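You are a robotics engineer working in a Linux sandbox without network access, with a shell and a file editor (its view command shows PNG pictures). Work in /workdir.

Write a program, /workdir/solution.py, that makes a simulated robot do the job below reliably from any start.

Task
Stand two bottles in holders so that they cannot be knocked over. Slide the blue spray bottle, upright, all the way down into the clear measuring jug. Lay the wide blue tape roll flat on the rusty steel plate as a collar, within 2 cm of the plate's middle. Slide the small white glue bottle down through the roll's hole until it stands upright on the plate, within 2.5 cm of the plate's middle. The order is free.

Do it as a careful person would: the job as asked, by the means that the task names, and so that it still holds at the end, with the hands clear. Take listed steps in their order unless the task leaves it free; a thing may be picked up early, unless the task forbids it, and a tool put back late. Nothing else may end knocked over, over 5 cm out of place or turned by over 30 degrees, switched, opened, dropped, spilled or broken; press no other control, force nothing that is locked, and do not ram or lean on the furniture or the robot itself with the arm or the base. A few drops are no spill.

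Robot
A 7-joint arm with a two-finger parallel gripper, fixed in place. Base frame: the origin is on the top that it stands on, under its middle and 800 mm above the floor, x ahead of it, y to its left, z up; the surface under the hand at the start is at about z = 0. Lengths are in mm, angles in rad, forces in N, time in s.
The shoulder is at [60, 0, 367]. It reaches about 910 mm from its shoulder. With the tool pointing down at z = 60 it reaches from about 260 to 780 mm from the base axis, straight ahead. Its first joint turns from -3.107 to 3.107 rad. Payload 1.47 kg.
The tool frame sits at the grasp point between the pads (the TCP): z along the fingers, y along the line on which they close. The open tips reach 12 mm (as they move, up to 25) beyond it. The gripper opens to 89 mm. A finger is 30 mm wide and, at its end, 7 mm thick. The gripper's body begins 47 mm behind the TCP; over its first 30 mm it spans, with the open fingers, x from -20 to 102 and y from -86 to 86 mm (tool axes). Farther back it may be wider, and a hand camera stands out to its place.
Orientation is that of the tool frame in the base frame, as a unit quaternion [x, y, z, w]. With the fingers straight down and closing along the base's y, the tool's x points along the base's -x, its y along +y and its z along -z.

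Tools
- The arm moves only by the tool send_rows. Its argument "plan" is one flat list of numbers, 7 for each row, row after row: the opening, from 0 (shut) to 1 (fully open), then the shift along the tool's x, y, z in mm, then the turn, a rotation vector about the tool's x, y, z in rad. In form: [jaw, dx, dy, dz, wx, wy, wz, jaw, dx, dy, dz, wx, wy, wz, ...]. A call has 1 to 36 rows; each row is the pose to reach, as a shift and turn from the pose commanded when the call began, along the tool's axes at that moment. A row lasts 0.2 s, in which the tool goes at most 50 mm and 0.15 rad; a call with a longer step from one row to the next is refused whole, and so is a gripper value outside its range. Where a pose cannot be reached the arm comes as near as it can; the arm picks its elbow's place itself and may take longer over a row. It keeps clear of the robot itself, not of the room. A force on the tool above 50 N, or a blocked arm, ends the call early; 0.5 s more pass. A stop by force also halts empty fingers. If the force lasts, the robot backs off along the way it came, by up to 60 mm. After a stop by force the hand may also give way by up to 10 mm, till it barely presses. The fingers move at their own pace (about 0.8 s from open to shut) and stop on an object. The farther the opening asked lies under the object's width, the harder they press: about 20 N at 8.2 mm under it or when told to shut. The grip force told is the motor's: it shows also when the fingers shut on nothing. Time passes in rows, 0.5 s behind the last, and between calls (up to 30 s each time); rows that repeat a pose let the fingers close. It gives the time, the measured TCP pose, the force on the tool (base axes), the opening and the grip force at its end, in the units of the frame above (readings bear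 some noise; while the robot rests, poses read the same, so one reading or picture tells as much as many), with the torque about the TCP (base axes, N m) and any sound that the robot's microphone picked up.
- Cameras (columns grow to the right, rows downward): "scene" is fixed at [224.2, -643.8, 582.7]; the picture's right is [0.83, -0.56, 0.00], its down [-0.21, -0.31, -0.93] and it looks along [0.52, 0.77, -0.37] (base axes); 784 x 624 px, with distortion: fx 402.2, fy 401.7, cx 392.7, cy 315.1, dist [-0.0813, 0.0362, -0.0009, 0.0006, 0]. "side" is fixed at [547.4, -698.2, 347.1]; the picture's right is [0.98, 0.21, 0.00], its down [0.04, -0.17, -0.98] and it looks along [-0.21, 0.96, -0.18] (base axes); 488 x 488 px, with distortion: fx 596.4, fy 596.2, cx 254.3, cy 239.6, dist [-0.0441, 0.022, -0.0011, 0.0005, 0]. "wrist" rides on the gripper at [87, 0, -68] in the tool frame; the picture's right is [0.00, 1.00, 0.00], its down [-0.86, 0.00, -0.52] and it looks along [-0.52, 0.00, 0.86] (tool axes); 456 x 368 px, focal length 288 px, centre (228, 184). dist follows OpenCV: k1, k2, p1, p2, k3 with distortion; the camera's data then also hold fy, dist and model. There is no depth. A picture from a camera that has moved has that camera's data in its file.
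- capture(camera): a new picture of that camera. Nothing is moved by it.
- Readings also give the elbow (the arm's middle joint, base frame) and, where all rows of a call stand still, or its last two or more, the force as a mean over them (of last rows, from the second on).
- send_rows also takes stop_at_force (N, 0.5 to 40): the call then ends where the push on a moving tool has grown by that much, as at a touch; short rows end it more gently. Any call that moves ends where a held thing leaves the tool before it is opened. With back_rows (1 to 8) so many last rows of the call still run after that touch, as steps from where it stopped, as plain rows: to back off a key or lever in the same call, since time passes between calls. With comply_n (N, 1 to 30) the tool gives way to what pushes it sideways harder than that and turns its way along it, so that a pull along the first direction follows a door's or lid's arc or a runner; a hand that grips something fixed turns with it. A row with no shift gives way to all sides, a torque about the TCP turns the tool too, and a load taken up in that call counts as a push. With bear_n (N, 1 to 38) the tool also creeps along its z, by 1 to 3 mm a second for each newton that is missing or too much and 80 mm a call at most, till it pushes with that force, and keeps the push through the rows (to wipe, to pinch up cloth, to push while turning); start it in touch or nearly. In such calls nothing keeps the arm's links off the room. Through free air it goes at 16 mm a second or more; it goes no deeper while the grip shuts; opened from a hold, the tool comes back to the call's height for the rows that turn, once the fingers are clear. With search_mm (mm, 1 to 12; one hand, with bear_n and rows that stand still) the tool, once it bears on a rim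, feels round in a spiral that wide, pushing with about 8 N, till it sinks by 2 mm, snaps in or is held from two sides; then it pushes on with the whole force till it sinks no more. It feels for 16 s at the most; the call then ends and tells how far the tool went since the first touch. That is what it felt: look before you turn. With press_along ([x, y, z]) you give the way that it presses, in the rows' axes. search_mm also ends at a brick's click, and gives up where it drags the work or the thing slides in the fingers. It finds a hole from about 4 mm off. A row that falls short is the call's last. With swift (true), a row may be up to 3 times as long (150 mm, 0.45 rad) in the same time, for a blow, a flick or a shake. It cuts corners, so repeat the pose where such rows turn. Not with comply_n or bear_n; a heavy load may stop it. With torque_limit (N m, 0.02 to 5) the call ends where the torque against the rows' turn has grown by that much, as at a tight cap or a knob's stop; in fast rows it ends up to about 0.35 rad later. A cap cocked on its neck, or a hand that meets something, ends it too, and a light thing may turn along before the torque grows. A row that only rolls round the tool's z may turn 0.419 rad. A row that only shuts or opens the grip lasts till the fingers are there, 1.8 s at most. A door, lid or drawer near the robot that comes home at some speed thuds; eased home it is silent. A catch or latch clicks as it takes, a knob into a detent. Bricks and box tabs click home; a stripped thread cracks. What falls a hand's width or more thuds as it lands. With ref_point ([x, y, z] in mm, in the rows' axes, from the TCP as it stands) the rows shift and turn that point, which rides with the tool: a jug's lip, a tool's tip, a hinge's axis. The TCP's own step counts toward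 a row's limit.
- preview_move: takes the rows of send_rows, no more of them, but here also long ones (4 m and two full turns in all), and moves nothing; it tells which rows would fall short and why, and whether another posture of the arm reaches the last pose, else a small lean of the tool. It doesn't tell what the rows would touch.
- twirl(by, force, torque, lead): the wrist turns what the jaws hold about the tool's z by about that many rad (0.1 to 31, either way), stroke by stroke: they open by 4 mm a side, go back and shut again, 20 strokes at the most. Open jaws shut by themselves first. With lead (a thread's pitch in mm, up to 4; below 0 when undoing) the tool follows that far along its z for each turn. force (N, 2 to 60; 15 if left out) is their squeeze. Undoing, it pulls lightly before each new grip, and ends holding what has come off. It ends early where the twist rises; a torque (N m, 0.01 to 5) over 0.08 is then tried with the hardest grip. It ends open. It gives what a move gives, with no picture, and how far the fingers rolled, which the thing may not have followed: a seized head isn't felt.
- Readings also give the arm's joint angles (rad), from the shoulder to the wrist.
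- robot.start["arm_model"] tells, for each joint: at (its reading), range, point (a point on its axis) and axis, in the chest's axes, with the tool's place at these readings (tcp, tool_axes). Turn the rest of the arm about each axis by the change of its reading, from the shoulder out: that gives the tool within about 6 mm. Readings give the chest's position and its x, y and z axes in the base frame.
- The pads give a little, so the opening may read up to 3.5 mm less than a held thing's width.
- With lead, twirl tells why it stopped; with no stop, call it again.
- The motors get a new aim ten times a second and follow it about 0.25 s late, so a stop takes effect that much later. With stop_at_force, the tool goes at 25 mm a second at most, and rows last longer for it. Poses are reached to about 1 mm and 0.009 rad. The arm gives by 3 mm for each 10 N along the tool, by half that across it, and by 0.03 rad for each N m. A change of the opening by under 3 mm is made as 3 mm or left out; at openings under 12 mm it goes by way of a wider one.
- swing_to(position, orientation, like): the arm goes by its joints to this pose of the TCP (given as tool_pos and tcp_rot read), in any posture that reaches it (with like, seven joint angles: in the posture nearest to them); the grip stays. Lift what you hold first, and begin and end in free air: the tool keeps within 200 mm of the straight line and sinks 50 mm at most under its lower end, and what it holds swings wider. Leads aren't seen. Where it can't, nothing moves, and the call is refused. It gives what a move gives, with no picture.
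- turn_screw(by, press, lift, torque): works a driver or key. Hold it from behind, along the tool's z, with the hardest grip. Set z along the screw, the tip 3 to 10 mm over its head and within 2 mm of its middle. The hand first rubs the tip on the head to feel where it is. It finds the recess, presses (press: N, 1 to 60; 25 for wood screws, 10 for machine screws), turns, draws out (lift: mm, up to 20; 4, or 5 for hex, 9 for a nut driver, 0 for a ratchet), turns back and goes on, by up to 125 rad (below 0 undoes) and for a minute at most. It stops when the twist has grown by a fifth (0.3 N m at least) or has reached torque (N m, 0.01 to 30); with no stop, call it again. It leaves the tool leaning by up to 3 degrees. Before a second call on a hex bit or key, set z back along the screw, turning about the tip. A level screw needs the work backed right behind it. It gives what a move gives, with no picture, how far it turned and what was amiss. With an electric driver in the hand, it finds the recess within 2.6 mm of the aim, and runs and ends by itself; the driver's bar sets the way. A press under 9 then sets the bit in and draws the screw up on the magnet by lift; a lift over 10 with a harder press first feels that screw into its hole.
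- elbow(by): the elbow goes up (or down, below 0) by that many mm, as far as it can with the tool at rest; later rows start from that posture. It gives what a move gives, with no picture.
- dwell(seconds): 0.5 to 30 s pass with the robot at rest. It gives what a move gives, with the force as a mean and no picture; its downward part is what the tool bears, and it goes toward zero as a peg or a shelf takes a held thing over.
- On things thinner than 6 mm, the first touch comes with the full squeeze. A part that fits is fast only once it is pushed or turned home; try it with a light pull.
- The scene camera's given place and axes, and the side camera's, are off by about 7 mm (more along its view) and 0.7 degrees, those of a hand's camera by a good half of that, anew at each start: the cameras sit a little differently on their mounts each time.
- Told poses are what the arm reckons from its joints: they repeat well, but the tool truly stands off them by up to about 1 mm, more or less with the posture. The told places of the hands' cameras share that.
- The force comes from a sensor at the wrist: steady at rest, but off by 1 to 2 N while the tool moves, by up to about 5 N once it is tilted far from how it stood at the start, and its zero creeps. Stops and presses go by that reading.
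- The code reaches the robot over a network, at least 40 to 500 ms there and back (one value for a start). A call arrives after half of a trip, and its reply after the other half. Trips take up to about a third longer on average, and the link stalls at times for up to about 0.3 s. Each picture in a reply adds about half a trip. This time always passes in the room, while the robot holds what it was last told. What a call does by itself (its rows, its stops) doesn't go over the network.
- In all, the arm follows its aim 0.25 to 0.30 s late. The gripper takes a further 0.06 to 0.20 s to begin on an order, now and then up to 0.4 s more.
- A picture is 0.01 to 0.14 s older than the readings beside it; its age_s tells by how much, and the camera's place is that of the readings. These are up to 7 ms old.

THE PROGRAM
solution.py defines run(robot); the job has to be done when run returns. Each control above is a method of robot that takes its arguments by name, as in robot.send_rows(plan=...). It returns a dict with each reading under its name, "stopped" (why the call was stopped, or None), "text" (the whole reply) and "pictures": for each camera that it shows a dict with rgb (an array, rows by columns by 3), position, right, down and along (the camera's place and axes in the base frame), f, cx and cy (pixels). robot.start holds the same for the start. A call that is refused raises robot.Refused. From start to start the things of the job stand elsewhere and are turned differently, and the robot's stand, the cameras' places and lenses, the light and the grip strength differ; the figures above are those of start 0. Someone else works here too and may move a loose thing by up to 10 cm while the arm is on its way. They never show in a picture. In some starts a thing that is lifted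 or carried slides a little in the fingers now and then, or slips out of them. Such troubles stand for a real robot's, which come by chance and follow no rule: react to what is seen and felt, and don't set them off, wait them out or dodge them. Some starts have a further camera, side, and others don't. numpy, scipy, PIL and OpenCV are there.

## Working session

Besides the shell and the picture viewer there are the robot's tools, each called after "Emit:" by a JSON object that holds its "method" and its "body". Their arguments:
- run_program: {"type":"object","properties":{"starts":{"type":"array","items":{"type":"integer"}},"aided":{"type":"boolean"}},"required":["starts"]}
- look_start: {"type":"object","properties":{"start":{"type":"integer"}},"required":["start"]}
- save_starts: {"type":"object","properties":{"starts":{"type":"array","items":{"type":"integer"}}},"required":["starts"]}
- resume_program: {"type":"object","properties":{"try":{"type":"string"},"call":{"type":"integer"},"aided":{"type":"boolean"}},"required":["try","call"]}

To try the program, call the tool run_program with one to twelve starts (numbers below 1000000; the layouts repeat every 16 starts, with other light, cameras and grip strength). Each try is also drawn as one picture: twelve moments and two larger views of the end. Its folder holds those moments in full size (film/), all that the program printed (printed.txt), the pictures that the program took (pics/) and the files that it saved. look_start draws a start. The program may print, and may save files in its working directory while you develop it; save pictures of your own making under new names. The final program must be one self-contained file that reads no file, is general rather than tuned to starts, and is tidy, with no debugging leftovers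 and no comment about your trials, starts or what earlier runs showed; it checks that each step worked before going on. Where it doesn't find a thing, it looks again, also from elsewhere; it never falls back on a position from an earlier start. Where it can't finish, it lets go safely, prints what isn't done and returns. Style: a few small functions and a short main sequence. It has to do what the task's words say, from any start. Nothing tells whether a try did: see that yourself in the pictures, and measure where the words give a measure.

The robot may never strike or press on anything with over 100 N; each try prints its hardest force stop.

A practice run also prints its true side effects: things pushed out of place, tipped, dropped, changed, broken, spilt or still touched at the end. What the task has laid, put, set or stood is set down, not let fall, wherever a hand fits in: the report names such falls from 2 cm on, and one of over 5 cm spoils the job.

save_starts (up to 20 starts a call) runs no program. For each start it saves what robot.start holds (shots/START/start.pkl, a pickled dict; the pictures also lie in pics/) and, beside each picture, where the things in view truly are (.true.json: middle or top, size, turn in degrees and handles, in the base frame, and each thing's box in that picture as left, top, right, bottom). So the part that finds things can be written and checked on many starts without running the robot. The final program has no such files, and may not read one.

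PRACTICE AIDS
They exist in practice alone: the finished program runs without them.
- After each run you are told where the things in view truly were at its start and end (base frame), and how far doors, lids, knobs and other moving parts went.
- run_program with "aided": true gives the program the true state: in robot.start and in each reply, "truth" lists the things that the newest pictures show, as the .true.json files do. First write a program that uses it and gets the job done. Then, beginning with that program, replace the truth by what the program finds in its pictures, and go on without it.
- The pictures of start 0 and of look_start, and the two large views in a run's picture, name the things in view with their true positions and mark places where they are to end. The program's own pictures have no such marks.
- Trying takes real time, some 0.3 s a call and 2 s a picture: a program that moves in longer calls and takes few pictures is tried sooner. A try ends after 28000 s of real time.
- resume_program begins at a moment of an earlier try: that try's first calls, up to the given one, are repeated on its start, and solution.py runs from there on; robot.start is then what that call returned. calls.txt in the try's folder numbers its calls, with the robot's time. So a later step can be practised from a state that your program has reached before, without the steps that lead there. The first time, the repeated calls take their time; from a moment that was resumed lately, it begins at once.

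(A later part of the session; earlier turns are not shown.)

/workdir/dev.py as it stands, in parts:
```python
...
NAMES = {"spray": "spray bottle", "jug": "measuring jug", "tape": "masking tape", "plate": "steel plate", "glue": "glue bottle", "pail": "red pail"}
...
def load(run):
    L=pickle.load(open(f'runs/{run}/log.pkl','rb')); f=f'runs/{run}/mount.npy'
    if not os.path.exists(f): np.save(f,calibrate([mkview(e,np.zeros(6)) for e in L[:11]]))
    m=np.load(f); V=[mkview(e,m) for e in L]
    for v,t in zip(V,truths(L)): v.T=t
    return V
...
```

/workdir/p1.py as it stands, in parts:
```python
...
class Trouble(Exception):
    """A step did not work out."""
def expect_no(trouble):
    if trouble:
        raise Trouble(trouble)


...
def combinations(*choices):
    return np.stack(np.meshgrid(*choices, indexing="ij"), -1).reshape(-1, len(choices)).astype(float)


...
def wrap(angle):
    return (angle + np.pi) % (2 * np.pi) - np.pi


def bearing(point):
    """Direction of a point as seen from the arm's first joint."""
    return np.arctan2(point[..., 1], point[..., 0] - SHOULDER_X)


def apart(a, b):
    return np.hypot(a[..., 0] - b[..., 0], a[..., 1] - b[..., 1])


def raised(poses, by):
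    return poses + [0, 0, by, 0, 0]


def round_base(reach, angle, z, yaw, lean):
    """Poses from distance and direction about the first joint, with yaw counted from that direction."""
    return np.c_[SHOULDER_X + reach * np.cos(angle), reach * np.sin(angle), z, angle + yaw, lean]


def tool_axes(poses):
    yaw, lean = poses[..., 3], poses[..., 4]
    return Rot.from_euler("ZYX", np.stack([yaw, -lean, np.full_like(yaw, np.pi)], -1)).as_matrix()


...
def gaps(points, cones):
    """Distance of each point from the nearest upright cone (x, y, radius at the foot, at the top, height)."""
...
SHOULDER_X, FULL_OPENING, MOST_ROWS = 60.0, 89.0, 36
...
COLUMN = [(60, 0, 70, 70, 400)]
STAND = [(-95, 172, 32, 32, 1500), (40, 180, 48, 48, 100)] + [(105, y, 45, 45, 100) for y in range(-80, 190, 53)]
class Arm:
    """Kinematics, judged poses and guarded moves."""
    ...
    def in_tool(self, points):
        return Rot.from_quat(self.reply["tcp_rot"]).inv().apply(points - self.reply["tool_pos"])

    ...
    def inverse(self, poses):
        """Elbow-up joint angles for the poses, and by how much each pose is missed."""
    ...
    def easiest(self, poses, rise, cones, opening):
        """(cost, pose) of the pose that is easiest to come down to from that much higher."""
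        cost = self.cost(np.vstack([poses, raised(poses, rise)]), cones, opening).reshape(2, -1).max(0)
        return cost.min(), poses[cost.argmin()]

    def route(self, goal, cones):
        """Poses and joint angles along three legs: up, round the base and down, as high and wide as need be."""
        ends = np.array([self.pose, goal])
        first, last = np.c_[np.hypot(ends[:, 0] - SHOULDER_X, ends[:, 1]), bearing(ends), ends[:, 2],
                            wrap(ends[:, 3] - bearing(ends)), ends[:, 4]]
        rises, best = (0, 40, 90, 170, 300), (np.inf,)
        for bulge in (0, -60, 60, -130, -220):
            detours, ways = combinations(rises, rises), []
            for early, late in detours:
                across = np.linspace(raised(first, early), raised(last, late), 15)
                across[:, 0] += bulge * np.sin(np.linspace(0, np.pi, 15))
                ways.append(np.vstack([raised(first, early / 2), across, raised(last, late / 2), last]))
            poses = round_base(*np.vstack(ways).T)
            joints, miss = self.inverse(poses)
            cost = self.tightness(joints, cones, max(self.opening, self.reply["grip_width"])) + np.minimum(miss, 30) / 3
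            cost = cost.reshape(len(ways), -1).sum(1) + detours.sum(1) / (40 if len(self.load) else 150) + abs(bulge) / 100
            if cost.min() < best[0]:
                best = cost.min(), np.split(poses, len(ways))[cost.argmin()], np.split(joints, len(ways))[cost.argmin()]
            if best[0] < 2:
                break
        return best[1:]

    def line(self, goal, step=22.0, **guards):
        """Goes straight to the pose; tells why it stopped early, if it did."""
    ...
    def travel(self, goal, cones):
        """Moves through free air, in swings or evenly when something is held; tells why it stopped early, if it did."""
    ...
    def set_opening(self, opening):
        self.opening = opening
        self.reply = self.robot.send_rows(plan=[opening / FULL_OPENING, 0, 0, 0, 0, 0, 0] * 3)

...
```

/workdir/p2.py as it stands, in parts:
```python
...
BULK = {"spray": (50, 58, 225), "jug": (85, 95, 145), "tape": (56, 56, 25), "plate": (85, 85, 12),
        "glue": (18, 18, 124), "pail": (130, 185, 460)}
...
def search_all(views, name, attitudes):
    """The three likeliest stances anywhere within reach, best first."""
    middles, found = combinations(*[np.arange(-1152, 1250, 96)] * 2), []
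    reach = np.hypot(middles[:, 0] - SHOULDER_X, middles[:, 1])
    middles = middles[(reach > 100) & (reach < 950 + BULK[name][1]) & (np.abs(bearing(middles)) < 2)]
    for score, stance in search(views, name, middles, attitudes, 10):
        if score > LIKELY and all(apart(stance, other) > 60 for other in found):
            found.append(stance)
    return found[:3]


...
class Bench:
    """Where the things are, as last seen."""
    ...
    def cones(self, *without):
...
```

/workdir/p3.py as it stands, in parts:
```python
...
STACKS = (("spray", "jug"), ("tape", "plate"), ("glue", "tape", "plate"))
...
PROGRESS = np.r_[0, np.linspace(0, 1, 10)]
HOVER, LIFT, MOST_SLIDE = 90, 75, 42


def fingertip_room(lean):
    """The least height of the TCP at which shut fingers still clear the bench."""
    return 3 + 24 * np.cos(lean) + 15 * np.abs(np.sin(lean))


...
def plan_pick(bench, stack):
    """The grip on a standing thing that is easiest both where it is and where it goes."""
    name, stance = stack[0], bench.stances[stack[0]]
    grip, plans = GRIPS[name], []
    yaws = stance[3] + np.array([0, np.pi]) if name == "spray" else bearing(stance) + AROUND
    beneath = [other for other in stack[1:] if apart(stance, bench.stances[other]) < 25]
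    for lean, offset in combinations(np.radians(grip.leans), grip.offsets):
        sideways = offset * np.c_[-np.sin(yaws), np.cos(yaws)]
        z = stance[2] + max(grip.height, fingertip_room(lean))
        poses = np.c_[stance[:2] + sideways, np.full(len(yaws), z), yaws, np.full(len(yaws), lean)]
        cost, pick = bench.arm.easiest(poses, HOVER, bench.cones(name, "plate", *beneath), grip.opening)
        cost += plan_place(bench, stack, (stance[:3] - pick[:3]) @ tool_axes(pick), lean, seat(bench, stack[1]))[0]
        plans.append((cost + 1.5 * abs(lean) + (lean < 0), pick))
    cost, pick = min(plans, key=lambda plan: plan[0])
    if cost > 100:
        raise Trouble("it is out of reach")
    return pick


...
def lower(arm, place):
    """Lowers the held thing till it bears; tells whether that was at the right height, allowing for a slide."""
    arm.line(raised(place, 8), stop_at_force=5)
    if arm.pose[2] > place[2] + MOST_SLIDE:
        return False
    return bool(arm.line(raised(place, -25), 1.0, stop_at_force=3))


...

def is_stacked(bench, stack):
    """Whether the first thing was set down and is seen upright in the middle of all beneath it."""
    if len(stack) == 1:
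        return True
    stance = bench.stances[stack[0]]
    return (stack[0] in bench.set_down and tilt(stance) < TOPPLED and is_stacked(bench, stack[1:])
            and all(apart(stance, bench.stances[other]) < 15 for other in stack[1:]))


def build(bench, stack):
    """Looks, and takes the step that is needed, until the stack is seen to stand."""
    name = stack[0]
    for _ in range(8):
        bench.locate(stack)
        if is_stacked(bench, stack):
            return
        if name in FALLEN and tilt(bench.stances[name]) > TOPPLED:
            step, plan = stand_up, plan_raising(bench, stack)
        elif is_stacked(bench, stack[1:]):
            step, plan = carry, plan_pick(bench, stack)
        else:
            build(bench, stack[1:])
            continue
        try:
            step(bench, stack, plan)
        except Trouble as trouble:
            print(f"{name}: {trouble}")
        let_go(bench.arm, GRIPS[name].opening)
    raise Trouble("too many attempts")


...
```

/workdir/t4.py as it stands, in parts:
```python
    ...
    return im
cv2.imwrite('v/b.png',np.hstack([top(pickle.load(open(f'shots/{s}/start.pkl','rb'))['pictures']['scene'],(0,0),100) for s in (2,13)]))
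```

```bash
cd /workdir && cat > c11.py <<'EOF'
import pickle
from solution import *
class R: start = pickle.load(open('shots/1/start.pkl','rb'))
a = Arm(R)
np.set_printoptions(suppress=True, precision=2, linewidth=200)
print(a.low, a.high); print(a.points)
for lean in range(0,91,10):
    l=np.radians(lean); row=[]
    for yaw in (0,20,40,60,90):
        r=np.arange(680,960,3.); z=fingertip_room(l)
        P=round_base(r,np.full(len(r),0.4),np.full(len(r),z),np.full(len(r),np.radians(yaw)),np.full(len(r),l))
        j,m=a.inverse(P); ok=np.where(m<0.7)[0]
        row.append((int(r[ok.max()]), round(j[ok.max(),3],2), round(j[ok.max(),1],2)) if len(ok) else None)
    print(lean, round(z), row)
EOF
cat p1.py p2.py p3.py > solution.py; python3 c11.py | sed 's/np.float64//g'; grep -v "^      " runs/015_start20/dbg.txt | grep -v "^route" | cut -c1-200; for s in 16 17 23 41 27; do echo "=== $s"; grep -v "^      " runs/015_start$s/dbg.txt | grep -v "^route" | grep -v "has_moved\|tape 0\|plate 0" | grep "0\.[3-9]s glue\|stand_up\|lower" | cut -c1-200; done
```

```text
[-3.05 -2.02 -3.05 -0.05 -3.05 -1.66 -3.05] [3.05 2.06 3.05 3.16 3.05 3.11 3.05]
[[ 59.9    0.01 367.1 ]
 [ 59.9    0.01 367.1 ]
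 [ -1.19 -71.1  644.7 ]
 [ 27.01 -30.09 661.4 ]
 [218.45 234.04 531.5 ]
 [218.45 234.04 531.5 ]
 [263.64 295.05 434.4 ]]
0 27 [(716, (0.55), (1.45)), (716, (0.55), (1.45)), (716, (0.55), (1.45)), (716, (0.55), (1.45)), (716, (0.55), (1.45))]
10 29 [(758, (0.4), (1.56)), (755, (0.4), (1.56)), (746, (0.55), (1.47)), (737, (0.42), (1.54)), (716, (0.48), (1.49))]
20 31 [(791, (0.46), (1.56)), (785, (0.54), (1.51)), (773, (0.46), (1.55)), (752, (0.44), (1.54)), (710, (0.54), (1.47))]
30 31 [(818, (0.4), (1.64)), (812, (0.4), (1.64)), (794, (0.4), (1.62)), (761, (0.54), (1.52)), (704, (0.4), (1.57))]
40 31 [(836, (0.42), (1.69)), (827, (0.55), (1.6)), (806, (0.51), (1.59)), (770, (0.39), (1.64)), (692, (0.39), (1.6))]
50 30 [(842, (0.4), (1.77)), (836, (0.52), (1.67)), (815, (0.3), (1.74)), (770, (0.44), (1.64)), None]
60 28 [(836, (0.45), (1.81)), (839, (0.41), (1.77)), (818, (0.36), (1.75)), (767, (0.38), (1.73)), None]
70 25 [(818, (0.42), (1.91)), (839, (0.47), (1.91)), (815, (0.36), (1.8)), (755, (0.5), (1.7)), None]
80 22 [(782, (0.55), (1.94)), (749, (0.53), (1.97)), (806, (0.36), (1.85)), (740, (0.46), (1.79)), None]
90 18 [(731, (0.64), (1.99)), (701, (0.66), (1.99)), (788, (0.42), (1.88)), (719, (0.36), (1.91)), None]
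survey [10] 37.6s [ 2.24 -3.27  0.7   1.79 -1.5   4.99] {'pail': '', 'tape': array([1.3, 1.7, 0. ]), 'spray': array([0.7, 0.8, 0. ]), 'glue': array([-1. ,  0.8,  0.5]), 'plate': array([-0.3,  0.3,  0.
search_near [12] 0.2s tape 0.82 [808.91 362.13   1.1    0.     0.03  -0.02] err [0.9 1.1 1.1]
search_near [14] 0.2s plate 0.53 [648.81 573.93   0.     2.34   0.     0.  ] err [-0.2  0.9  0. ]
plan_pick [14] 0.8s ('tape', 'plate') [797.51 317.05  32.13  -0.25   0.7 ]
search_near [15] 0.1s tape 0.7 [877.54 392.79   0.32   0.     0.    -0.01] err [ 1.5 -0.2  0.3]
has_moved [15] 0.1s tape True [ 1.5 -0.2  0.3]
search_near [17] 0.2s tape 0.82 [876.59 393.87   1.4    0.     0.02   0.01] err [0.6 0.9 1.4]
search_near [19] 0.2s plate 0.54 [648.95 573.81   0.     2.35   0.     0.  ] err [-0.   0.8  0. ]
search_near [21] 0.7s glue 0.64 [468.95 564.84   0.02   0.     0.     0.  ] err [-0.1  0.8  0. ]
search_near [23] 0.1s tape 0.82 [876.79 393.69   1.38   0.     0.02   0.  ] err [0.8 0.7 1.4]
search_near [25] 0.2s plate 0.53 [649.06 573.68   0.     2.35   0.     0.  ] err [0.1 0.7 0. ]
search_near [27] 0.2s tape 0.82 [876.68 393.78   1.32   0.     0.02   0.01] err [0.7 0.8 1.3]
search_near [29] 0.3s plate 0.54 [649.15 573.97   0.     2.34   0.     0.  ] err [0.2 1.  0. ]
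search_near [31] 0.2s tape 0.82 [876.88 393.93   1.05   0.     0.02   0.01] err [0.9 0.9 1. ]
search_near [33] 0.2s plate 0.53 [649.06 574.13   0.     2.34   0.     0.  ] err [0.1 1.1 0. ]
=== 16
lower [23] 0.0s True [ 0.61  0.41  2.1  -0.    0.  ]
search_near [27] 0.7s glue 0.56 [442.91 393.12   0.01   0.     0.     0.  ] err [-0.1  1.1  0. ]
search_near [33] 0.8s glue 0.66 [575.24 402.81  14.83   3.95   1.65   0.  ] err [40.2 40.8 20.8]
search_near [39] 0.8s glue 0.68 [577.75 408.41  14.11   4.01   1.55   0.  ] err [40.7 48.4 21.1]
search_near [45] 0.7s glue 0.68 [596.39 397.38  18.09   4.03   1.58   0.  ] err [40.4 49.4 24.1]
stand_up [49] 0.3s ('glue', 'tape', 'plate') [553.45 344.53  29.24  -2.25  -0.17] [413.49 398.01 123.06  -0.16   1.41] [432.   396.     0.    -0.63   0.  ]
search_near [51] 0.6s glue 0.59 [431.73 396.96   0.01   0.     0.     0.  ] err [-0.3  1.   0. ]
lower [56] 0.0s True [-0.7  -0.22  1.81  0.   -0.  ]
search_near [59] 0.6s glue 0.77 [542.38 543.52   6.14  -1.54   0.     0.  ] err [-0.6  1.5 -5.9]
=== 17
lower [29] 0.0s True [ 0.43  0.26  0.48  0.   -0.  ]
search_near [33] 0.8s glue 0.62 [325.09 234.7    0.03   0.     0.     0.  ] err [-1.9  1.7  0. ]
search_near [39] 0.8s glue 0.66 [572.35 423.43  21.47   0.71   1.18   0.  ] err [-45.6 -35.6  10.5]
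stand_up [41] 0.3s ('glue', 'tape', 'plate') [617.06 461.95  57.92   0.71   0.17] [324.87 267.83 128.3   -1.38   1.35] [327.   256.     0.    -2.83   0.  ]
search_near [43] 0.6s glue 0.62 [326.56 257.75   0.03   0.     0.     0.  ] err [-0.4  1.7  0. ]
lower [48] 0.0s True [ 0.07  0.83 -0.17 -0.01 -0.  ]
search_near [51] 0.7s glue 0.71 [588.49 448.12   5.15   0.     0.     0.  ] err [-0.5  2.1 -6.8]
=== 23
lower [18] 0.0s True [-0.46  0.54  0.84 -0.   -0.  ]
search_near [22] 0.7s glue 0.67 [336.01 468.67   0.01   0.     0.     0.  ] err [0.  1.7 0. ]
search_near [28] 0.8s glue 0.69 [526.39 568.41  19.76   3.55   1.63   0.  ] err [55.4 25.4 26.8]
stand_up [32] 0.3s ('glue', 'tape', 'plate') [457.49 539.    31.28  -2.74  -0.52] [370.99 465.01 130.84  -3.26   1.11] [353.   466.     0.     1.94   0.  ]
search_near [34] 0.7s glue 0.64 [354.15 467.57   0.01   3.02   0.     0.  ] err [1.2 1.6 0. ]
lower [39] 0.0s True [ 0.56  1.27  0.71  0.   -0.  ]
search_near [42] 0.7s glue 0.72 [592.34 649.52   6.02   0.     0.     0.  ] err [ 2.3  1.5 -6. ]
=== 41
lower [18] 0.0s True [ 0.26  0.25  0.74 -0.    0.  ]
search_near [22] 0.7s glue 0.55 [484.07 327.78   0.13   0.     0.     0.  ] err [0.1 0.8 0.1]
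search_near [28] 0.7s glue 0.57 [503.64 435.88  20.91   4.4    1.68   0.  ] err [16.6 53.9 26.9]
search_near [34] 0.7s glue 0.6 [506.39 441.5   16.13   4.38   1.57   0.  ] err [19.4 59.5 22.1]
stand_up [38] 0.3s ('glue', 'tape', 'plate') [484.27 376.93  29.24  -1.9   -0.17] [465.06 349.45 123.31  -0.85   1.39] [472.   340.     0.    -1.29   0.  ]
search_near [40] 0.7s glue 0.57 [471.67 340.88   0.04   0.     0.     0.  ] err [-0.3  0.9  0. ]
lower [45] 0.0s True [ 0.27  0.21  0.45 -0.    0.  ]
search_near [48] 0.7s glue 0.74 [537.39 552.78   6.24   0.     0.     0.  ] err [-0.6 -0.2 -5.8]
=== 27
lower [18] 0.0s True [ 0.44  0.45  0.69 -0.    0.  ]
search_near [22] 0.7s glue 0.59 [412.54 314.88   1.09   0.     0.     0.  ] err [-1.5 -0.1  1.1]
search_near [28] 0.8s glue 0.32 [429.36 630.41   6.49   3.9    1.63   0.  ] err [ 340.4 -228.6  808.5]
search_near [41] 0.7s glue 0.33 [ 365.41 -665.66   17.67    4.02    1.03    0.  ] err [  276.4 -1524.7   819.7]
search_near [43] 0.8s glue 0.36 [ 282.8  -747.24   17.75    0.79    1.45    0.  ] err [  193.8 -1606.2   819.8]
search_near [45] 0.7s glue 0.46 [ 961.97 -749.59   21.81    5.83    1.92    0.  ] err [  873.  -1608.6   823.8]
```

```bash
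cd /workdir && grep -n "left the tool" -B12 runs/015_start16/dbg.txt | cut -c1-190; sed -n 1,40p dev.py; ls shots | head -50
```

```text
187-search_near [35] 0.2s plate 0.42 [542.84 544.63   0.     0.18   0.     0.  ] err [0.8 2.6 0. ]
188-route [35] 0.1s [527.3  352.84 119.24  -2.34  -0.17] zmax 276.0
189-      swing_to t=271.6 [504.8, 430.7, 174.5] q=[ 0.8  0.8 -0.   1.3 -0.1  1.2  2.4] F=[0.1, 0.9, -0.3] w=88.8  
190-      swing_to t=273.3 [527.5, 353.0, 119.6] q=[ 0.7  0.6 -0.   1.9  0.1  0.5  2.9] F=[0.3, 0.0, 0.2] w=88.8  
191-      send_rows t=275.1 [527.3, 353.1, 119.4] q=[ 0.7  0.6 -0.   1.9  0.1  0.5  2.9] F=[-0.4, 0.3, 0.3] w=69.9  
192-      send_rows t=277.6 [527.3, 352.8, 74.2] q=[ 0.7  0.7 -0.1  1.9  0.2  0.4  2.8] F=[-0.1, 0.2, 0.2] w=69.9  
193-search_near [36] 0.1s glue 0.59 [580.36 406.88  18.82   3.94   1.69   0.  ] err [45.4 44.9 24.8]
194-has_moved [36] 0.1s glue False [40.2 40.8 20.8]
195-      send_rows t=280.6 [527.4, 352.8, 28.8] q=[ 0.7  0.8 -0.1  1.9  0.3  0.3  2.7] F=[-0.3, 0.2, 0.2] w=69.9  
196-search_near [37] 0.1s glue 0.48 [580.89 406.16  24.98   3.93   1.69   0.  ] err [45.9 44.2 31. ]
197-has_moved [37] 0.1s glue False [40.2 40.8 20.8]
198-      send_rows t=283.0 [527.2, 352.7, 28.9] q=[ 0.7  0.8 -0.1  1.9  0.3  0.3  2.7] F=[-0.4, 0.3, 0.4] w=35.6  
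199:      send_rows t=284.6 [527.5, 352.8, 84.4] q=[ 0.8  0.7 -0.1  1.9  0.3  0.4  2.8] F=[-0.4, 0.3, 0.1] w=0.0 stopped in row 3: the held thing left the tool; the commanded pose is now the
--
221-route [41] 0.1s [533.39 356.37 119.24  -2.28  -0.17] zmax 275.0
222-      swing_to t=315.2 [508.6, 434.4, 174.8] q=[ 0.8  0.8 -0.   1.3 -0.1  1.2  2.4] F=[-0.4, 0.1, 0.2] w=88.8  
223-      swing_to t=316.9 [533.0, 356.5, 119.0] q=[ 0.6  0.6 -0.   1.9  0.1  0.5  2.8] F=[-0.1, 0.2, 0.1] w=88.8  
224-      send_rows t=318.6 [533.0, 356.7, 119.1] q=[ 0.6  0.6 -0.   1.9  0.1  0.5  2.8] F=[-0.3, 0.3, 0.2] w=69.9  
225-      send_rows t=321.4 [533.4, 356.5, 74.1] q=[ 0.6  0.7 -0.   1.9  0.1  0.4  2.8] F=[-0.3, 0.1, 0.0] w=69.9  
226-search_near [42] 0.0s glue 0.58 [578.21 406.6   19.44   4.01   1.68   0.  ] err [41.2 46.6 26.4]
227-has_moved [42] 0.1s glue False [40.7 48.4 21.1]
228-      send_rows t=324.3 [533.4, 356.2, 29.2] q=[ 0.7  0.8 -0.   1.8  0.2  0.3  2.8] F=[-0.1, 0.1, 0.4] w=69.9  
229-search_near [43] 0.0s glue 0.48 [578.95 406.74  19.27   4.     1.63   0.  ] err [41.9 46.7 26.3]
230-has_moved [43] 0.1s glue False [40.7 48.4 21.1]
231-      send_rows t=326.9 [533.1, 356.3, 29.3] q=[ 0.7  0.8 -0.   1.8  0.2  0.3  2.8] F=[-0.3, 0.1, 0.5] w=35.6  
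232-      send_rows t=328.3 [533.5, 355.9, 84.9] q=[ 0.7  0.7 -0.1  1.9  0.2  0.4  2.8] F=[-0.5, 0.1, 0.0] w=33.2  
233:      send_rows t=329.0 [532.6, 357.1, 86.0] q=[ 0.7  0.7 -0.1  1.9  0.2  0.4  2.8] F=[0.0, -0.2, 0.1] w=0.0 stopped in row 1: the held thing left the tool; the commanded pose is now the
import pickle, glob, sys, time, os, types
exec(open(os.environ['SRC']).read() if 'SRC' in os.environ else open('p1.py').read()+open('p2.py').read()+open('p3.py').read())
import json
if 'W' in os.environ and os.path.exists(os.environ['W']):
    for n,w in json.load(open(os.environ['W'])).items(): PARTS[n]=[(p[0],p[1],x) for p,x in zip(PARTS[n],w)]
cv2.setNumThreads(1)
np.set_printoptions(suppress=True, linewidth=200, precision=2)
NAMES = {"spray": "spray bottle", "jug": "measuring jug", "tape": "masking tape", "plate": "steel plate", "glue": "glue bottle", "pail": "red pail"}
def truths(L):
    T={}; out=[]
    for e in L:
        for t in e['truth'] or []:
            for k,n in NAMES.items():
                if t['name']==n:
                    a=np.radians(t['yaw']); off={"spray":8,"jug":-15}.get(k,0)
                    T[k]=np.array([t['centre'][0]+off*np.cos(a),t['centre'][1]+off*np.sin(a),t['foot_top_z'][0],a if k in('spray','plate','jug') else 0,0,0]); T[k+'_tilt']=t['tilt']
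        out.append(dict(T))
    for o in out:
        for p in out:
            for k in p: o.setdefault(k,p[k])
    return out
def mkview(e,mount):
    a=Arm.__new__(Arm); a.reply=e['state']; a.load=e.get('load',np.zeros((0,3))); v=View(e['pic'],a,mount); ld=a.in_room(a.load); e['tag'].startswith('held') or v.hide(np.vstack([ld,ld-[0,0,20]])); v.e=e; v.tag=e['tag']; v.rgb=e['pic']['rgb']; return v
def load(run):
    L=pickle.load(open(f'runs/{run}/log.pkl','rb')); f=f'runs/{run}/mount.npy'
    if not os.path.exists(f): np.save(f,calibrate([mkview(e,np.zeros(6)) for e in L[:11]]))
    m=np.load(f); V=[mkview(e,m) for e in L]
    for v,t in zip(V,truths(L)): v.T=t
    return V
def runs(pat='00[567]_*'): return sorted(os.path.basename(os.path.dirname(p)) for p in glob.glob(f'runs/{pat}/log.pkl'))
def draw(v,name,stance,im=None,col=(0,255,0)):
    im=v.rgb[...,::-1].copy() if im is None else im
    for part,_,_ in PARTS[name]:
        P=placed(part,stance); mix,n=v.outline(P,60)
        for p in v.project(mix@P):
            if np.abs(p).max()<3000: cv2.circle(im,(int(round(p[0])),int(round(p[1]))),1,col,-1)
    return im
0
1
10
11
12
13
14
15
16
17
18
19
2
20
21
23
24
25
26
27
28
29
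3
30
31
4
5
6
7
8
9
```

```bash
cd /workdir && ls shots/1 shots/1/pics; python3 - <<'EOF'
import json,glob
t=json.load(open(glob.glob('/workdir/shots/1/pics/*scene*.true.json')[0]))
print(type(t), (t if isinstance(t,list) else list(t.values())[0])[0])
EOF
grep -l "true.json" c*.py
```

```text
shots/1:
pics
start.pkl

shots/1/pics:
000_scene.json
000_scene.png
000_scene.true.json
000_side.json
000_side.png
000_side.true.json
000_wrist.json
000_wrist.png
000_wrist.true.jsonTraceback (most recent call last):
  File "<stdin>", line 3, in <module>
TypeError: 'float' object is not subscriptable
```

```bash
cd /workdir && head -c 600 shots/1/pics/000_scene.true.json; cat > c12.py <<'EOF'
from dev import *
def layout(s):
    T={}
    for f in glob.glob(f'shots/{s}/pics/*.true.json'):
        d=json.load(open(f)); L=[v for v in d.values() if isinstance(v,list) and v and isinstance(v[0],dict)][0]
        for t in L:
            for k,n in NAMES.items():
                if t['name']==n:
                    a=np.radians(t['yaw']); off={"spray":8,"jug":-15}.get(k,0)
                    T[k]=np.array([t['centre'][0]+off*np.cos(a),t['centre'][1]+off*np.sin(a),0,a if k in('spray','plate') else 0,0,0])
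    return T
if __name__=='__main__':
  for s in range(16):
    T=layout(s)
    print(s,{k:int(np.hypot(v[0]-60,v[1])) for k,v in sorted(T.items())})
EOF
echo; python3 c12.py
```

```text
{"time_s": 0.0, "things": [{"name": "spray bottle", "centre": [246.0, 149.0, 112.0], "size": [99.0, 52.0, 225.0], "yaw": -9.0, "tilt": 0, "foot_top_z": [0.0, 225.0], "box": [94, 262, 186, 349]}, {"name": "measuring jug", "centre": [648.0, 34.0, 73.0], "size": [173.0, 120.0, 145.0], "yaw": -79.0, "tilt": 0, "foot_top_z": [0.0, 145.0], "handles": [[663.0, -45.0, 80.0]], "box": [295, 253, 350, 320]}, {"name": "masking tape", "centre": [821.0, 203.0, 13.0], "size": [112.0, 112.0, 25.0], "yaw": 11.0, "tilt": 0, "foot_top_z": [0.0, 25.0], "box": [337, 252, 372, 276]}, {"name": "steel plate", "centre
0 {'glue': 548, 'jug': 567, 'plate': 725, 'spray': 327, 'tape': 515}
1 {'glue': 354, 'jug': 587, 'plate': 694, 'spray': 243, 'tape': 787}
2 {'glue': 547, 'jug': 709, 'plate': 673, 'spray': 341, 'tape': 502}
3 {'glue': 531, 'jug': 398, 'plate': 546, 'spray': 250, 'tape': 762}
4 {'glue': 696, 'jug': 620, 'plate': 821, 'spray': 231, 'tape': 830}
5 {'glue': 510, 'jug': 701, 'plate': 685, 'spray': 203, 'tape': 570}
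6 {'glue': 375, 'jug': 246, 'plate': 518, 'spray': 567, 'tape': 197}
7 {'glue': 542, 'jug': 571, 'plate': 835, 'spray': 416, 'tape': 691}
8 {'glue': 497, 'jug': 283, 'pail': 539, 'plate': 683, 'spray': 591, 'tape': 443}
9 {'glue': 535, 'jug': 581, 'plate': 730, 'spray': 233, 'tape': 757}
10 {'glue': 543, 'jug': 566, 'plate': 718, 'spray': 341, 'tape': 728}
11 {'glue': 473, 'jug': 357, 'pail': 867, 'plate': 804, 'spray': 341, 'tape': 636}
12 {'glue': 600, 'jug': 612, 'plate': 679, 'spray': 438, 'tape': 759}
13 {'glue': 496, 'jug': 538, 'plate': 626, 'spray': 470, 'tape': 705}
14 {'glue': 568, 'jug': 682, 'plate': 766, 'spray': 254, 'tape': 793}
15 {'glue': 690, 'jug': 692, 'plate': 770, 'spray': 516, 'tape': 621}
```

```bash
cd /workdir && cat > c13.py <<'EOF'
import re,os
src=open('p1.py').read()+open('p2.py').read()+open('p3.py').read()
src=src.replace('''    if cost > 100:
        raise Trouble("it is out of reach")
    return pick''','''    return cost, pick''')
open('/tmp/s13.py','w').write(src); os.environ['SRC']='/tmp/s13.py'
from dev import *
from c12 import layout
for s in map(int,sys.argv[1:]):
    class R: start = pickle.load(open(f'shots/{s}/start.pkl','rb'))
    b=Bench(Arm(R)); T=layout(s)
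    for name,stack in (("spray",STACKS[0]),("jug",STACKS[0]),("tape",STACKS[1]),("glue",STACKS[2])):
        out=[]
        for a in np.radians(np.arange(0,360,60)):
            b.stances={k:v.copy() for k,v in T.items()}
            if stack!=STACKS[0]: b.stances["spray"][:2]=T["jug"][:2]
            if stack==STACKS[2]: b.stances["tape"][:3]=[*T["plate"][:2],12]
            d=bearing(T[name])+a
            b.stances[name][:2]+=95*np.array([np.cos(d),np.sin(d)])
            if gaps(b.stances[name][None,:3]+[0,0,5], b.cones(name)+STAND+COLUMN)[0]<BULK[name][0]-10: out.append('  x'); continue
            c,p=plan_pick(b,stack); out.append(f'{min(c,999):3.0f}')
        print(s,f'{name:6}',int(np.hypot(T[name][0]-60,T[name][1])),*out,flush=True)
EOF
export OMP_NUM_THREADS=1 OPENBLAS_NUM_THREADS=1; (python3 c13.py 0 1 2 3 4 5 6 7 > /tmp/a.txt & python3 c13.py 8 9 10 11 12 13 14 15 > /tmp/b.txt; wait); paste /tmp/a.txt /tmp/b.txt
```

```text
0 spray  327   x   1   1   1   0   0	8 spray  591   1   1   1   1   x   1
0 jug    567   1   1   x   0   0   1	8 jug    283   0   0   x   x   1   0
0 tape   515   1   x   1   1   2   x	8 tape   443   1   1   2   1   1   1
0 glue   548   x   1   1   1   1   1	8 glue   497   1   1   2   4   1   1
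1 spray  243   x   0   x   x   2   1	9 spray  233   0   0   x   x   2   0
1 jug    587   1   1   1   1   1   1	9 jug    581   1   1   1   1   1   1
1 tape   787 147   3   1   1   4  46	9 tape   757 107   2   0   0   1   2
1 glue   354   1   1   1   1   1   1	9 glue   535   1   1   1   1   1   1
2 spray  341   1   1   2   2   2   1	10 spray  341   0   0   0   1   0   0
2 jug    709   3   2   x   0   1   2	10 jug    566   1   0   0   0   0   0
2 tape   502   x   x   1   1   1   1	10 tape   728   2   1   0   0   0   1
2 glue   547   0   0   0   1   0   0	10 glue   543   1   1   1   1   1   1
3 spray  250   x   1   2   4   2   x	11 spray  341   1   1   1   x   1   1
3 jug    398   1   1   x   x   1   1	11 jug    357   1   1   1   1   1   1
3 tape   762 145   4   1   1   1   4	11 tape   636   2   2   2   2   2   2
3 glue   531   1   1   1   1   x   x	11 glue   473   2   2   2   2   6   2
4 spray  231   1   1   x   x   2   0	12 spray  438   1   1   1   1   1   1
4 jug    620   2   2   1   1   1   2	12 jug    612   1   1   1   1   1   1
4 tape   830 179 135   2   2   3 147	12 tape   759 107   2   1   1   1   2
4 glue   696   2   2   2   2   2   x	12 glue   600   1   1   1   1   1   x
5 spray  203   1   2   3   x   2   2	13 spray  470   x   0   0   0   1   x
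5 jug    701   2   2   x   2   2   2	13 jug    538   1   x   0   0   0   0
5 tape   570   1   1   1   1   1   x	13 tape   705   2   1   x   x   x   4
5 glue   510   1   1   1   1   1   1	13 glue   496   0   0   0   1   0   0
6 spray  567   1   1   1   1   x   1	14 spray  254   1   1   x   x   1   1
6 jug    246   0   x   x   x   x   0	14 jug    682   2   1   1   1   1   1
6 tape   197   1   1   x   x   x   1	14 tape   793 141   4   1   1   1   3
6 glue   375   1   1   1   9  11   1	14 glue   568   1   1   1   1   1   1
7 spray  416   0   0   0   0   0   0	15 spray  516   1   1   1   1   1   x
7 jug    571   1   0   0   0   0   0	15 jug    692   2   1   x   1   1   1
7 tape   691   2   2   2   2   3   3	15 tape   621   1   1   1   1   2   x
7 glue   542   2   2   2   2   2   2	15 glue   690   1   1   1   1   1   x
```

```bash
cd /workdir && python3 - <<'EOF'
p1 = open('p1.py').read()
p1 = p1.replace('''def apart(a, b):''', '''def reach_of(point):
    return np.hypot(point[..., 0] - SHOULDER_X, point[..., 1])


def apart(a, b):''')
p1 = p1.replace('''        first, last = np.c_[np.hypot(ends[:, 0] - SHOULDER_X, ends[:, 1]), bearing(ends), ends[:, 2],
                            wrap(ends[:, 3] - bearing(ends)), ends[:, 4]]
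''', '''        first, last = np.c_[reach_of(ends), bearing(ends), ends[:, 2], wrap(ends[:, 3] - bearing(ends)), ends[:, 4]]
''')
open('p1.py', 'w').write(p1)
p2 = open('p2.py').read()
p2 = p2.replace('''    reach = np.hypot(middles[:, 0] - SHOULDER_X, middles[:, 1])
''', '''    reach = reach_of(middles)
''')
open('p2.py', 'w').write(p2)
p3 = open('p3.py').read()
p3 = p3.replace('''def is_stacked(bench, stack):''', '''def plan_pull(bench):
    """The pose at which shut fingers rest on the near wall of the roll."""
    stance = bench.stances["tape"]
    poses = round_base(*combinations([reach_of(stance) - 49], [bearing(stance)], [stance[2] + 25],
                                     np.radians(np.arange(-30, 31, 10)), np.radians(np.arange(35, 66, 5))).T)
    poses[:, :3] -= tool_axes(poses) @ FINGERTIP
    cost, pose = bench.arm.easiest(poses, HOVER, bench.cones("tape", "plate"), 0)
    if cost > 100:
        raise Trouble("it is out of reach")
    return pose


def pull_closer(bench, stack, pose):
    """Slides a thing that is too far out to be gripped toward the robot."""
    arm, inward = bench.arm, -70 * np.array([np.cos(bearing(pose)), np.sin(bearing(pose)), 0, 0, 0])
    expect_no(arm.travel(raised(pose, HOVER), bench.cones()))
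    arm.set_opening(0)
    if not lower(arm, pose):
        raise Trouble("the fingers missed it")
    arm.line(arm.pose + inward, 4.0, bear_n=8, press_along=arm.in_tool(arm.pose[:3] - [0, 0, 1]).tolist())
    arm.line(raised(arm.pose, 15))
    bench.stances[stack[0]][:2] += inward[:2]


def is_stacked(bench, stack):''')
p3 = p3.replace('''        elif is_stacked(bench, stack[1:]):
            step, plan = carry''', '''        elif name == "tape" and reach_of(bench.stances[name]) > FARTHEST_GRIP:
            step, plan = pull_closer, plan_pull(bench)
        elif is_stacked(bench, stack[1:]):
            step, plan = carry''')
p3 = p3.replace('''HOVER, LIFT, MOST_SLIDE = 90, 75, 42
''', '''HOVER, LIFT, MOST_SLIDE, FARTHEST_GRIP = 90, 75, 42, 840
FINGERTIP = np.array([-14, 0, 24])  # the lowest corner of shut, leaning fingers, in tool axes
''')
open('p3.py', 'w').write(p3)
EOF
cat > pull.py <<'EOF'

# ======== development: only the roll, pulled closer first
STACKS = STACKS[1:2]
FARTHEST_GRIP = 740
EOF
cat p1.py p2.py p3.py pull.py dbg.py > solution.py && python3 -c "import solution"
```

```text
(no output)
```

Emit:
{"method": "run_program", "body": {"starts": [20,17,44], "aided": true}}

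```text
start 20: the program ran to its end; ended at 289 s after 151 calls; force stops 0; side effects: none; picture: runs/016_start20/film.png
truly, at the start (base frame, mm): spray bottle middle [218.0, 179.0, 112.0], turned -152.0 degrees; measuring jug middle [675.0, 99.0, 73.0], turned -70.0 degrees; masking tape middle [808.0, 361.0, 13.0], turned -7.0 degrees; steel plate middle [649.0, 573.0, 6.0], turned -46.0 degrees; glue bottle middle [469.0, 564.0, 62.0], turned 140.0 degrees; spray bottle trigger middle [245.0, 194.0, 180.0], turned to -0.0 degrees (shut 0.0, open 20.0); lot card middle [385.0, 110.0, 1.0], turned -118.0 degrees
truly, at the end (base frame, mm): spray bottle middle [218.0, 179.0, 112.0], turned -152.0 degrees; measuring jug middle [675.0, 99.0, 73.0], turned -70.0 degrees; masking tape middle [649.0, 573.0, 25.0], turned 91.0 degrees; steel plate middle [649.0, 573.0, 6.0], turned -46.0 degrees; glue bottle middle [469.0, 564.0, 62.0], turned 140.0 degrees; pail handle middle [776.0, 595.0, 223.0], turned to -0.0 degrees (shut 0.0, open 237.0); red pail middle [901.0, 656.0, 180.0], turned -135.0 degrees
truly, parts that move: spray bottle trigger turns from 0 (shut) to 20 (open) degrees: -0 at the start, -0 to -0 on the way, -0 at the end; pail handle turns from 0 (shut) to 237 (open) degrees: -0 at the start, -0 to -0 on the way, -0 at the end; front green latch turns from 0 (shut) to 180 (open) degrees: -0 at the start, -0 to -0 on the way, -0 at the end
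Done.

start 17: the program ran to its end; ended at 233 s after 150 calls; force stops 0; side effects: none; picture: runs/016_start17/film.png
truly, at the start (base frame, mm): spray bottle middle [246.0, 149.0, 112.0], turned -9.0 degrees; measuring jug middle [648.0, 34.0, 73.0], turned -79.0 degrees; masking tape middle [821.0, 203.0, 13.0], turned 11.0 degrees; steel plate middle [596.0, 441.0, 6.0], turned 113.0 degrees; glue bottle middle [327.0, 233.0, 62.0], turned -125.0 degrees; tape measure middle [530.0, -177.0, 33.0], turned -115.0 degrees; rubber stamp middle [453.0, -71.0, 39.0], turned -157.0 degrees; motorcycle battery middle [417.0, -276.0, 61.0], turned -135.0 degrees; bolt middle [385.0, -187.0, 9.0], turned -130.0 degrees; yellow charging connector middle [614.0, -274.0, 17.0], turned -135.0 degrees; bolt middle [301.0, -258.0, 9.0], turned -165.0 degrees; lot card middle [385.0, 39.0, 1.0], turned -118.0 degrees; ink pad middle [297.0, -113.0, 8.0], turned -135.0 degrees; charging lead middle [688.0, -378.0, 5.0]; sanding block middle [513.0, -456.0, 15.0], turned -85.0 degrees; spray bottle trigger middle [216.0, 154.0, 180.0], turned to -0.0 degrees (shut 0.0, open 20.0)
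truly, at the end (base frame, mm): spray bottle middle [246.0, 149.0, 112.0], turned -9.0 degrees; measuring jug middle [648.0, 34.0, 73.0], turned -79.0 degrees; masking tape middle [597.0, 442.0, 25.0], turned 22.0 degrees; steel plate middle [596.0, 441.0, 6.0], turned 113.0 degrees; glue bottle middle [327.0, 233.0, 62.0], turned -125.0 degrees; pail handle middle [776.0, 524.0, 223.0], turned to -0.0 degrees (shut 0.0, open 237.0); perforated steel strip middle [927.0, 500.0, 227.0], turned -137.0 degrees; red pail middle [901.0, 585.0, 180.0], turned -135.0 degrees; bit brace middle [950.0, 585.0, 163.0], turned -13.0 degrees
truly, parts that move: spray bottle trigger turns from 0 (shut) to 20 (open) degrees: -0 at the start, -0 to -0 on the way, -0 at the end; pail handle turns from 0 (shut) to 237 (open) degrees: -0 at the start, -0 to -0 on the way, -0 at the end; front green latch turns from 0 (shut) to 180 (open) degrees: -0 at the start, -0 to -0 on the way, -0 at the end
tape: it slipped out of the fingers
Done.

start 44: the program ran to its end; ended at 195 s after 117 calls; force stops 0; side effects: none; picture: runs/016_start44/film.png
truly, at the start (base frame, mm): spray bottle middle [439.0, 219.0, 112.0], turned 117.0 degrees; measuring jug middle [678.0, -20.0, 73.0], turned 64.0 degrees; masking tape middle [787.0, 219.0, 13.0], turned -25.0 degrees; steel plate middle [549.0, 472.0, 6.0], turned -49.0 degrees; glue bottle middle [380.0, 508.0, 62.0], turned -162.0 degrees; spray bottle trigger middle [452.0, 192.0, 180.0], turned to -0.0 degrees (shut 0.0, open 20.0); lot card middle [385.0, 39.0, 1.0], turned -118.0 degrees
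truly, at the end (base frame, mm): spray bottle middle [439.0, 219.0, 112.0], turned 117.0 degrees; measuring jug middle [678.0, -20.0, 73.0], turned 64.0 degrees; masking tape middle [547.0, 470.0, 25.0], turned -19.0 degrees; steel plate middle [549.0, 472.0, 6.0], turned -49.0 degrees; glue bottle middle [380.0, 508.0, 62.0], turned -162.0 degrees; pail handle middle [776.0, 524.0, 223.0], turned to -0.0 degrees (shut 0.0, open 237.0); spray bottle trigger middle [452.0, 192.0, 180.0], turned to -0.0 degrees (shut 0.0, open 20.0); perforated steel strip middle [927.0, 500.0, 227.0], turned -137.0 degrees; red pail middle [901.0, 585.0, 180.0], turned -135.0 degrees
truly, parts that move: spray bottle trigger turns from 0 (shut) to 20 (open) degrees: -0 at the start, -0 to -0 on the way, -0 at the end; pail handle turns from 0 (shut) to 237 (open) degrees: -0 at the start, -0 to -0 on the way, -0 at the end; front green latch turns from 0 (shut) to 180 (open) degrees: -0 at the start, -0 to -0 on the way, -0 at the end
Done.
```

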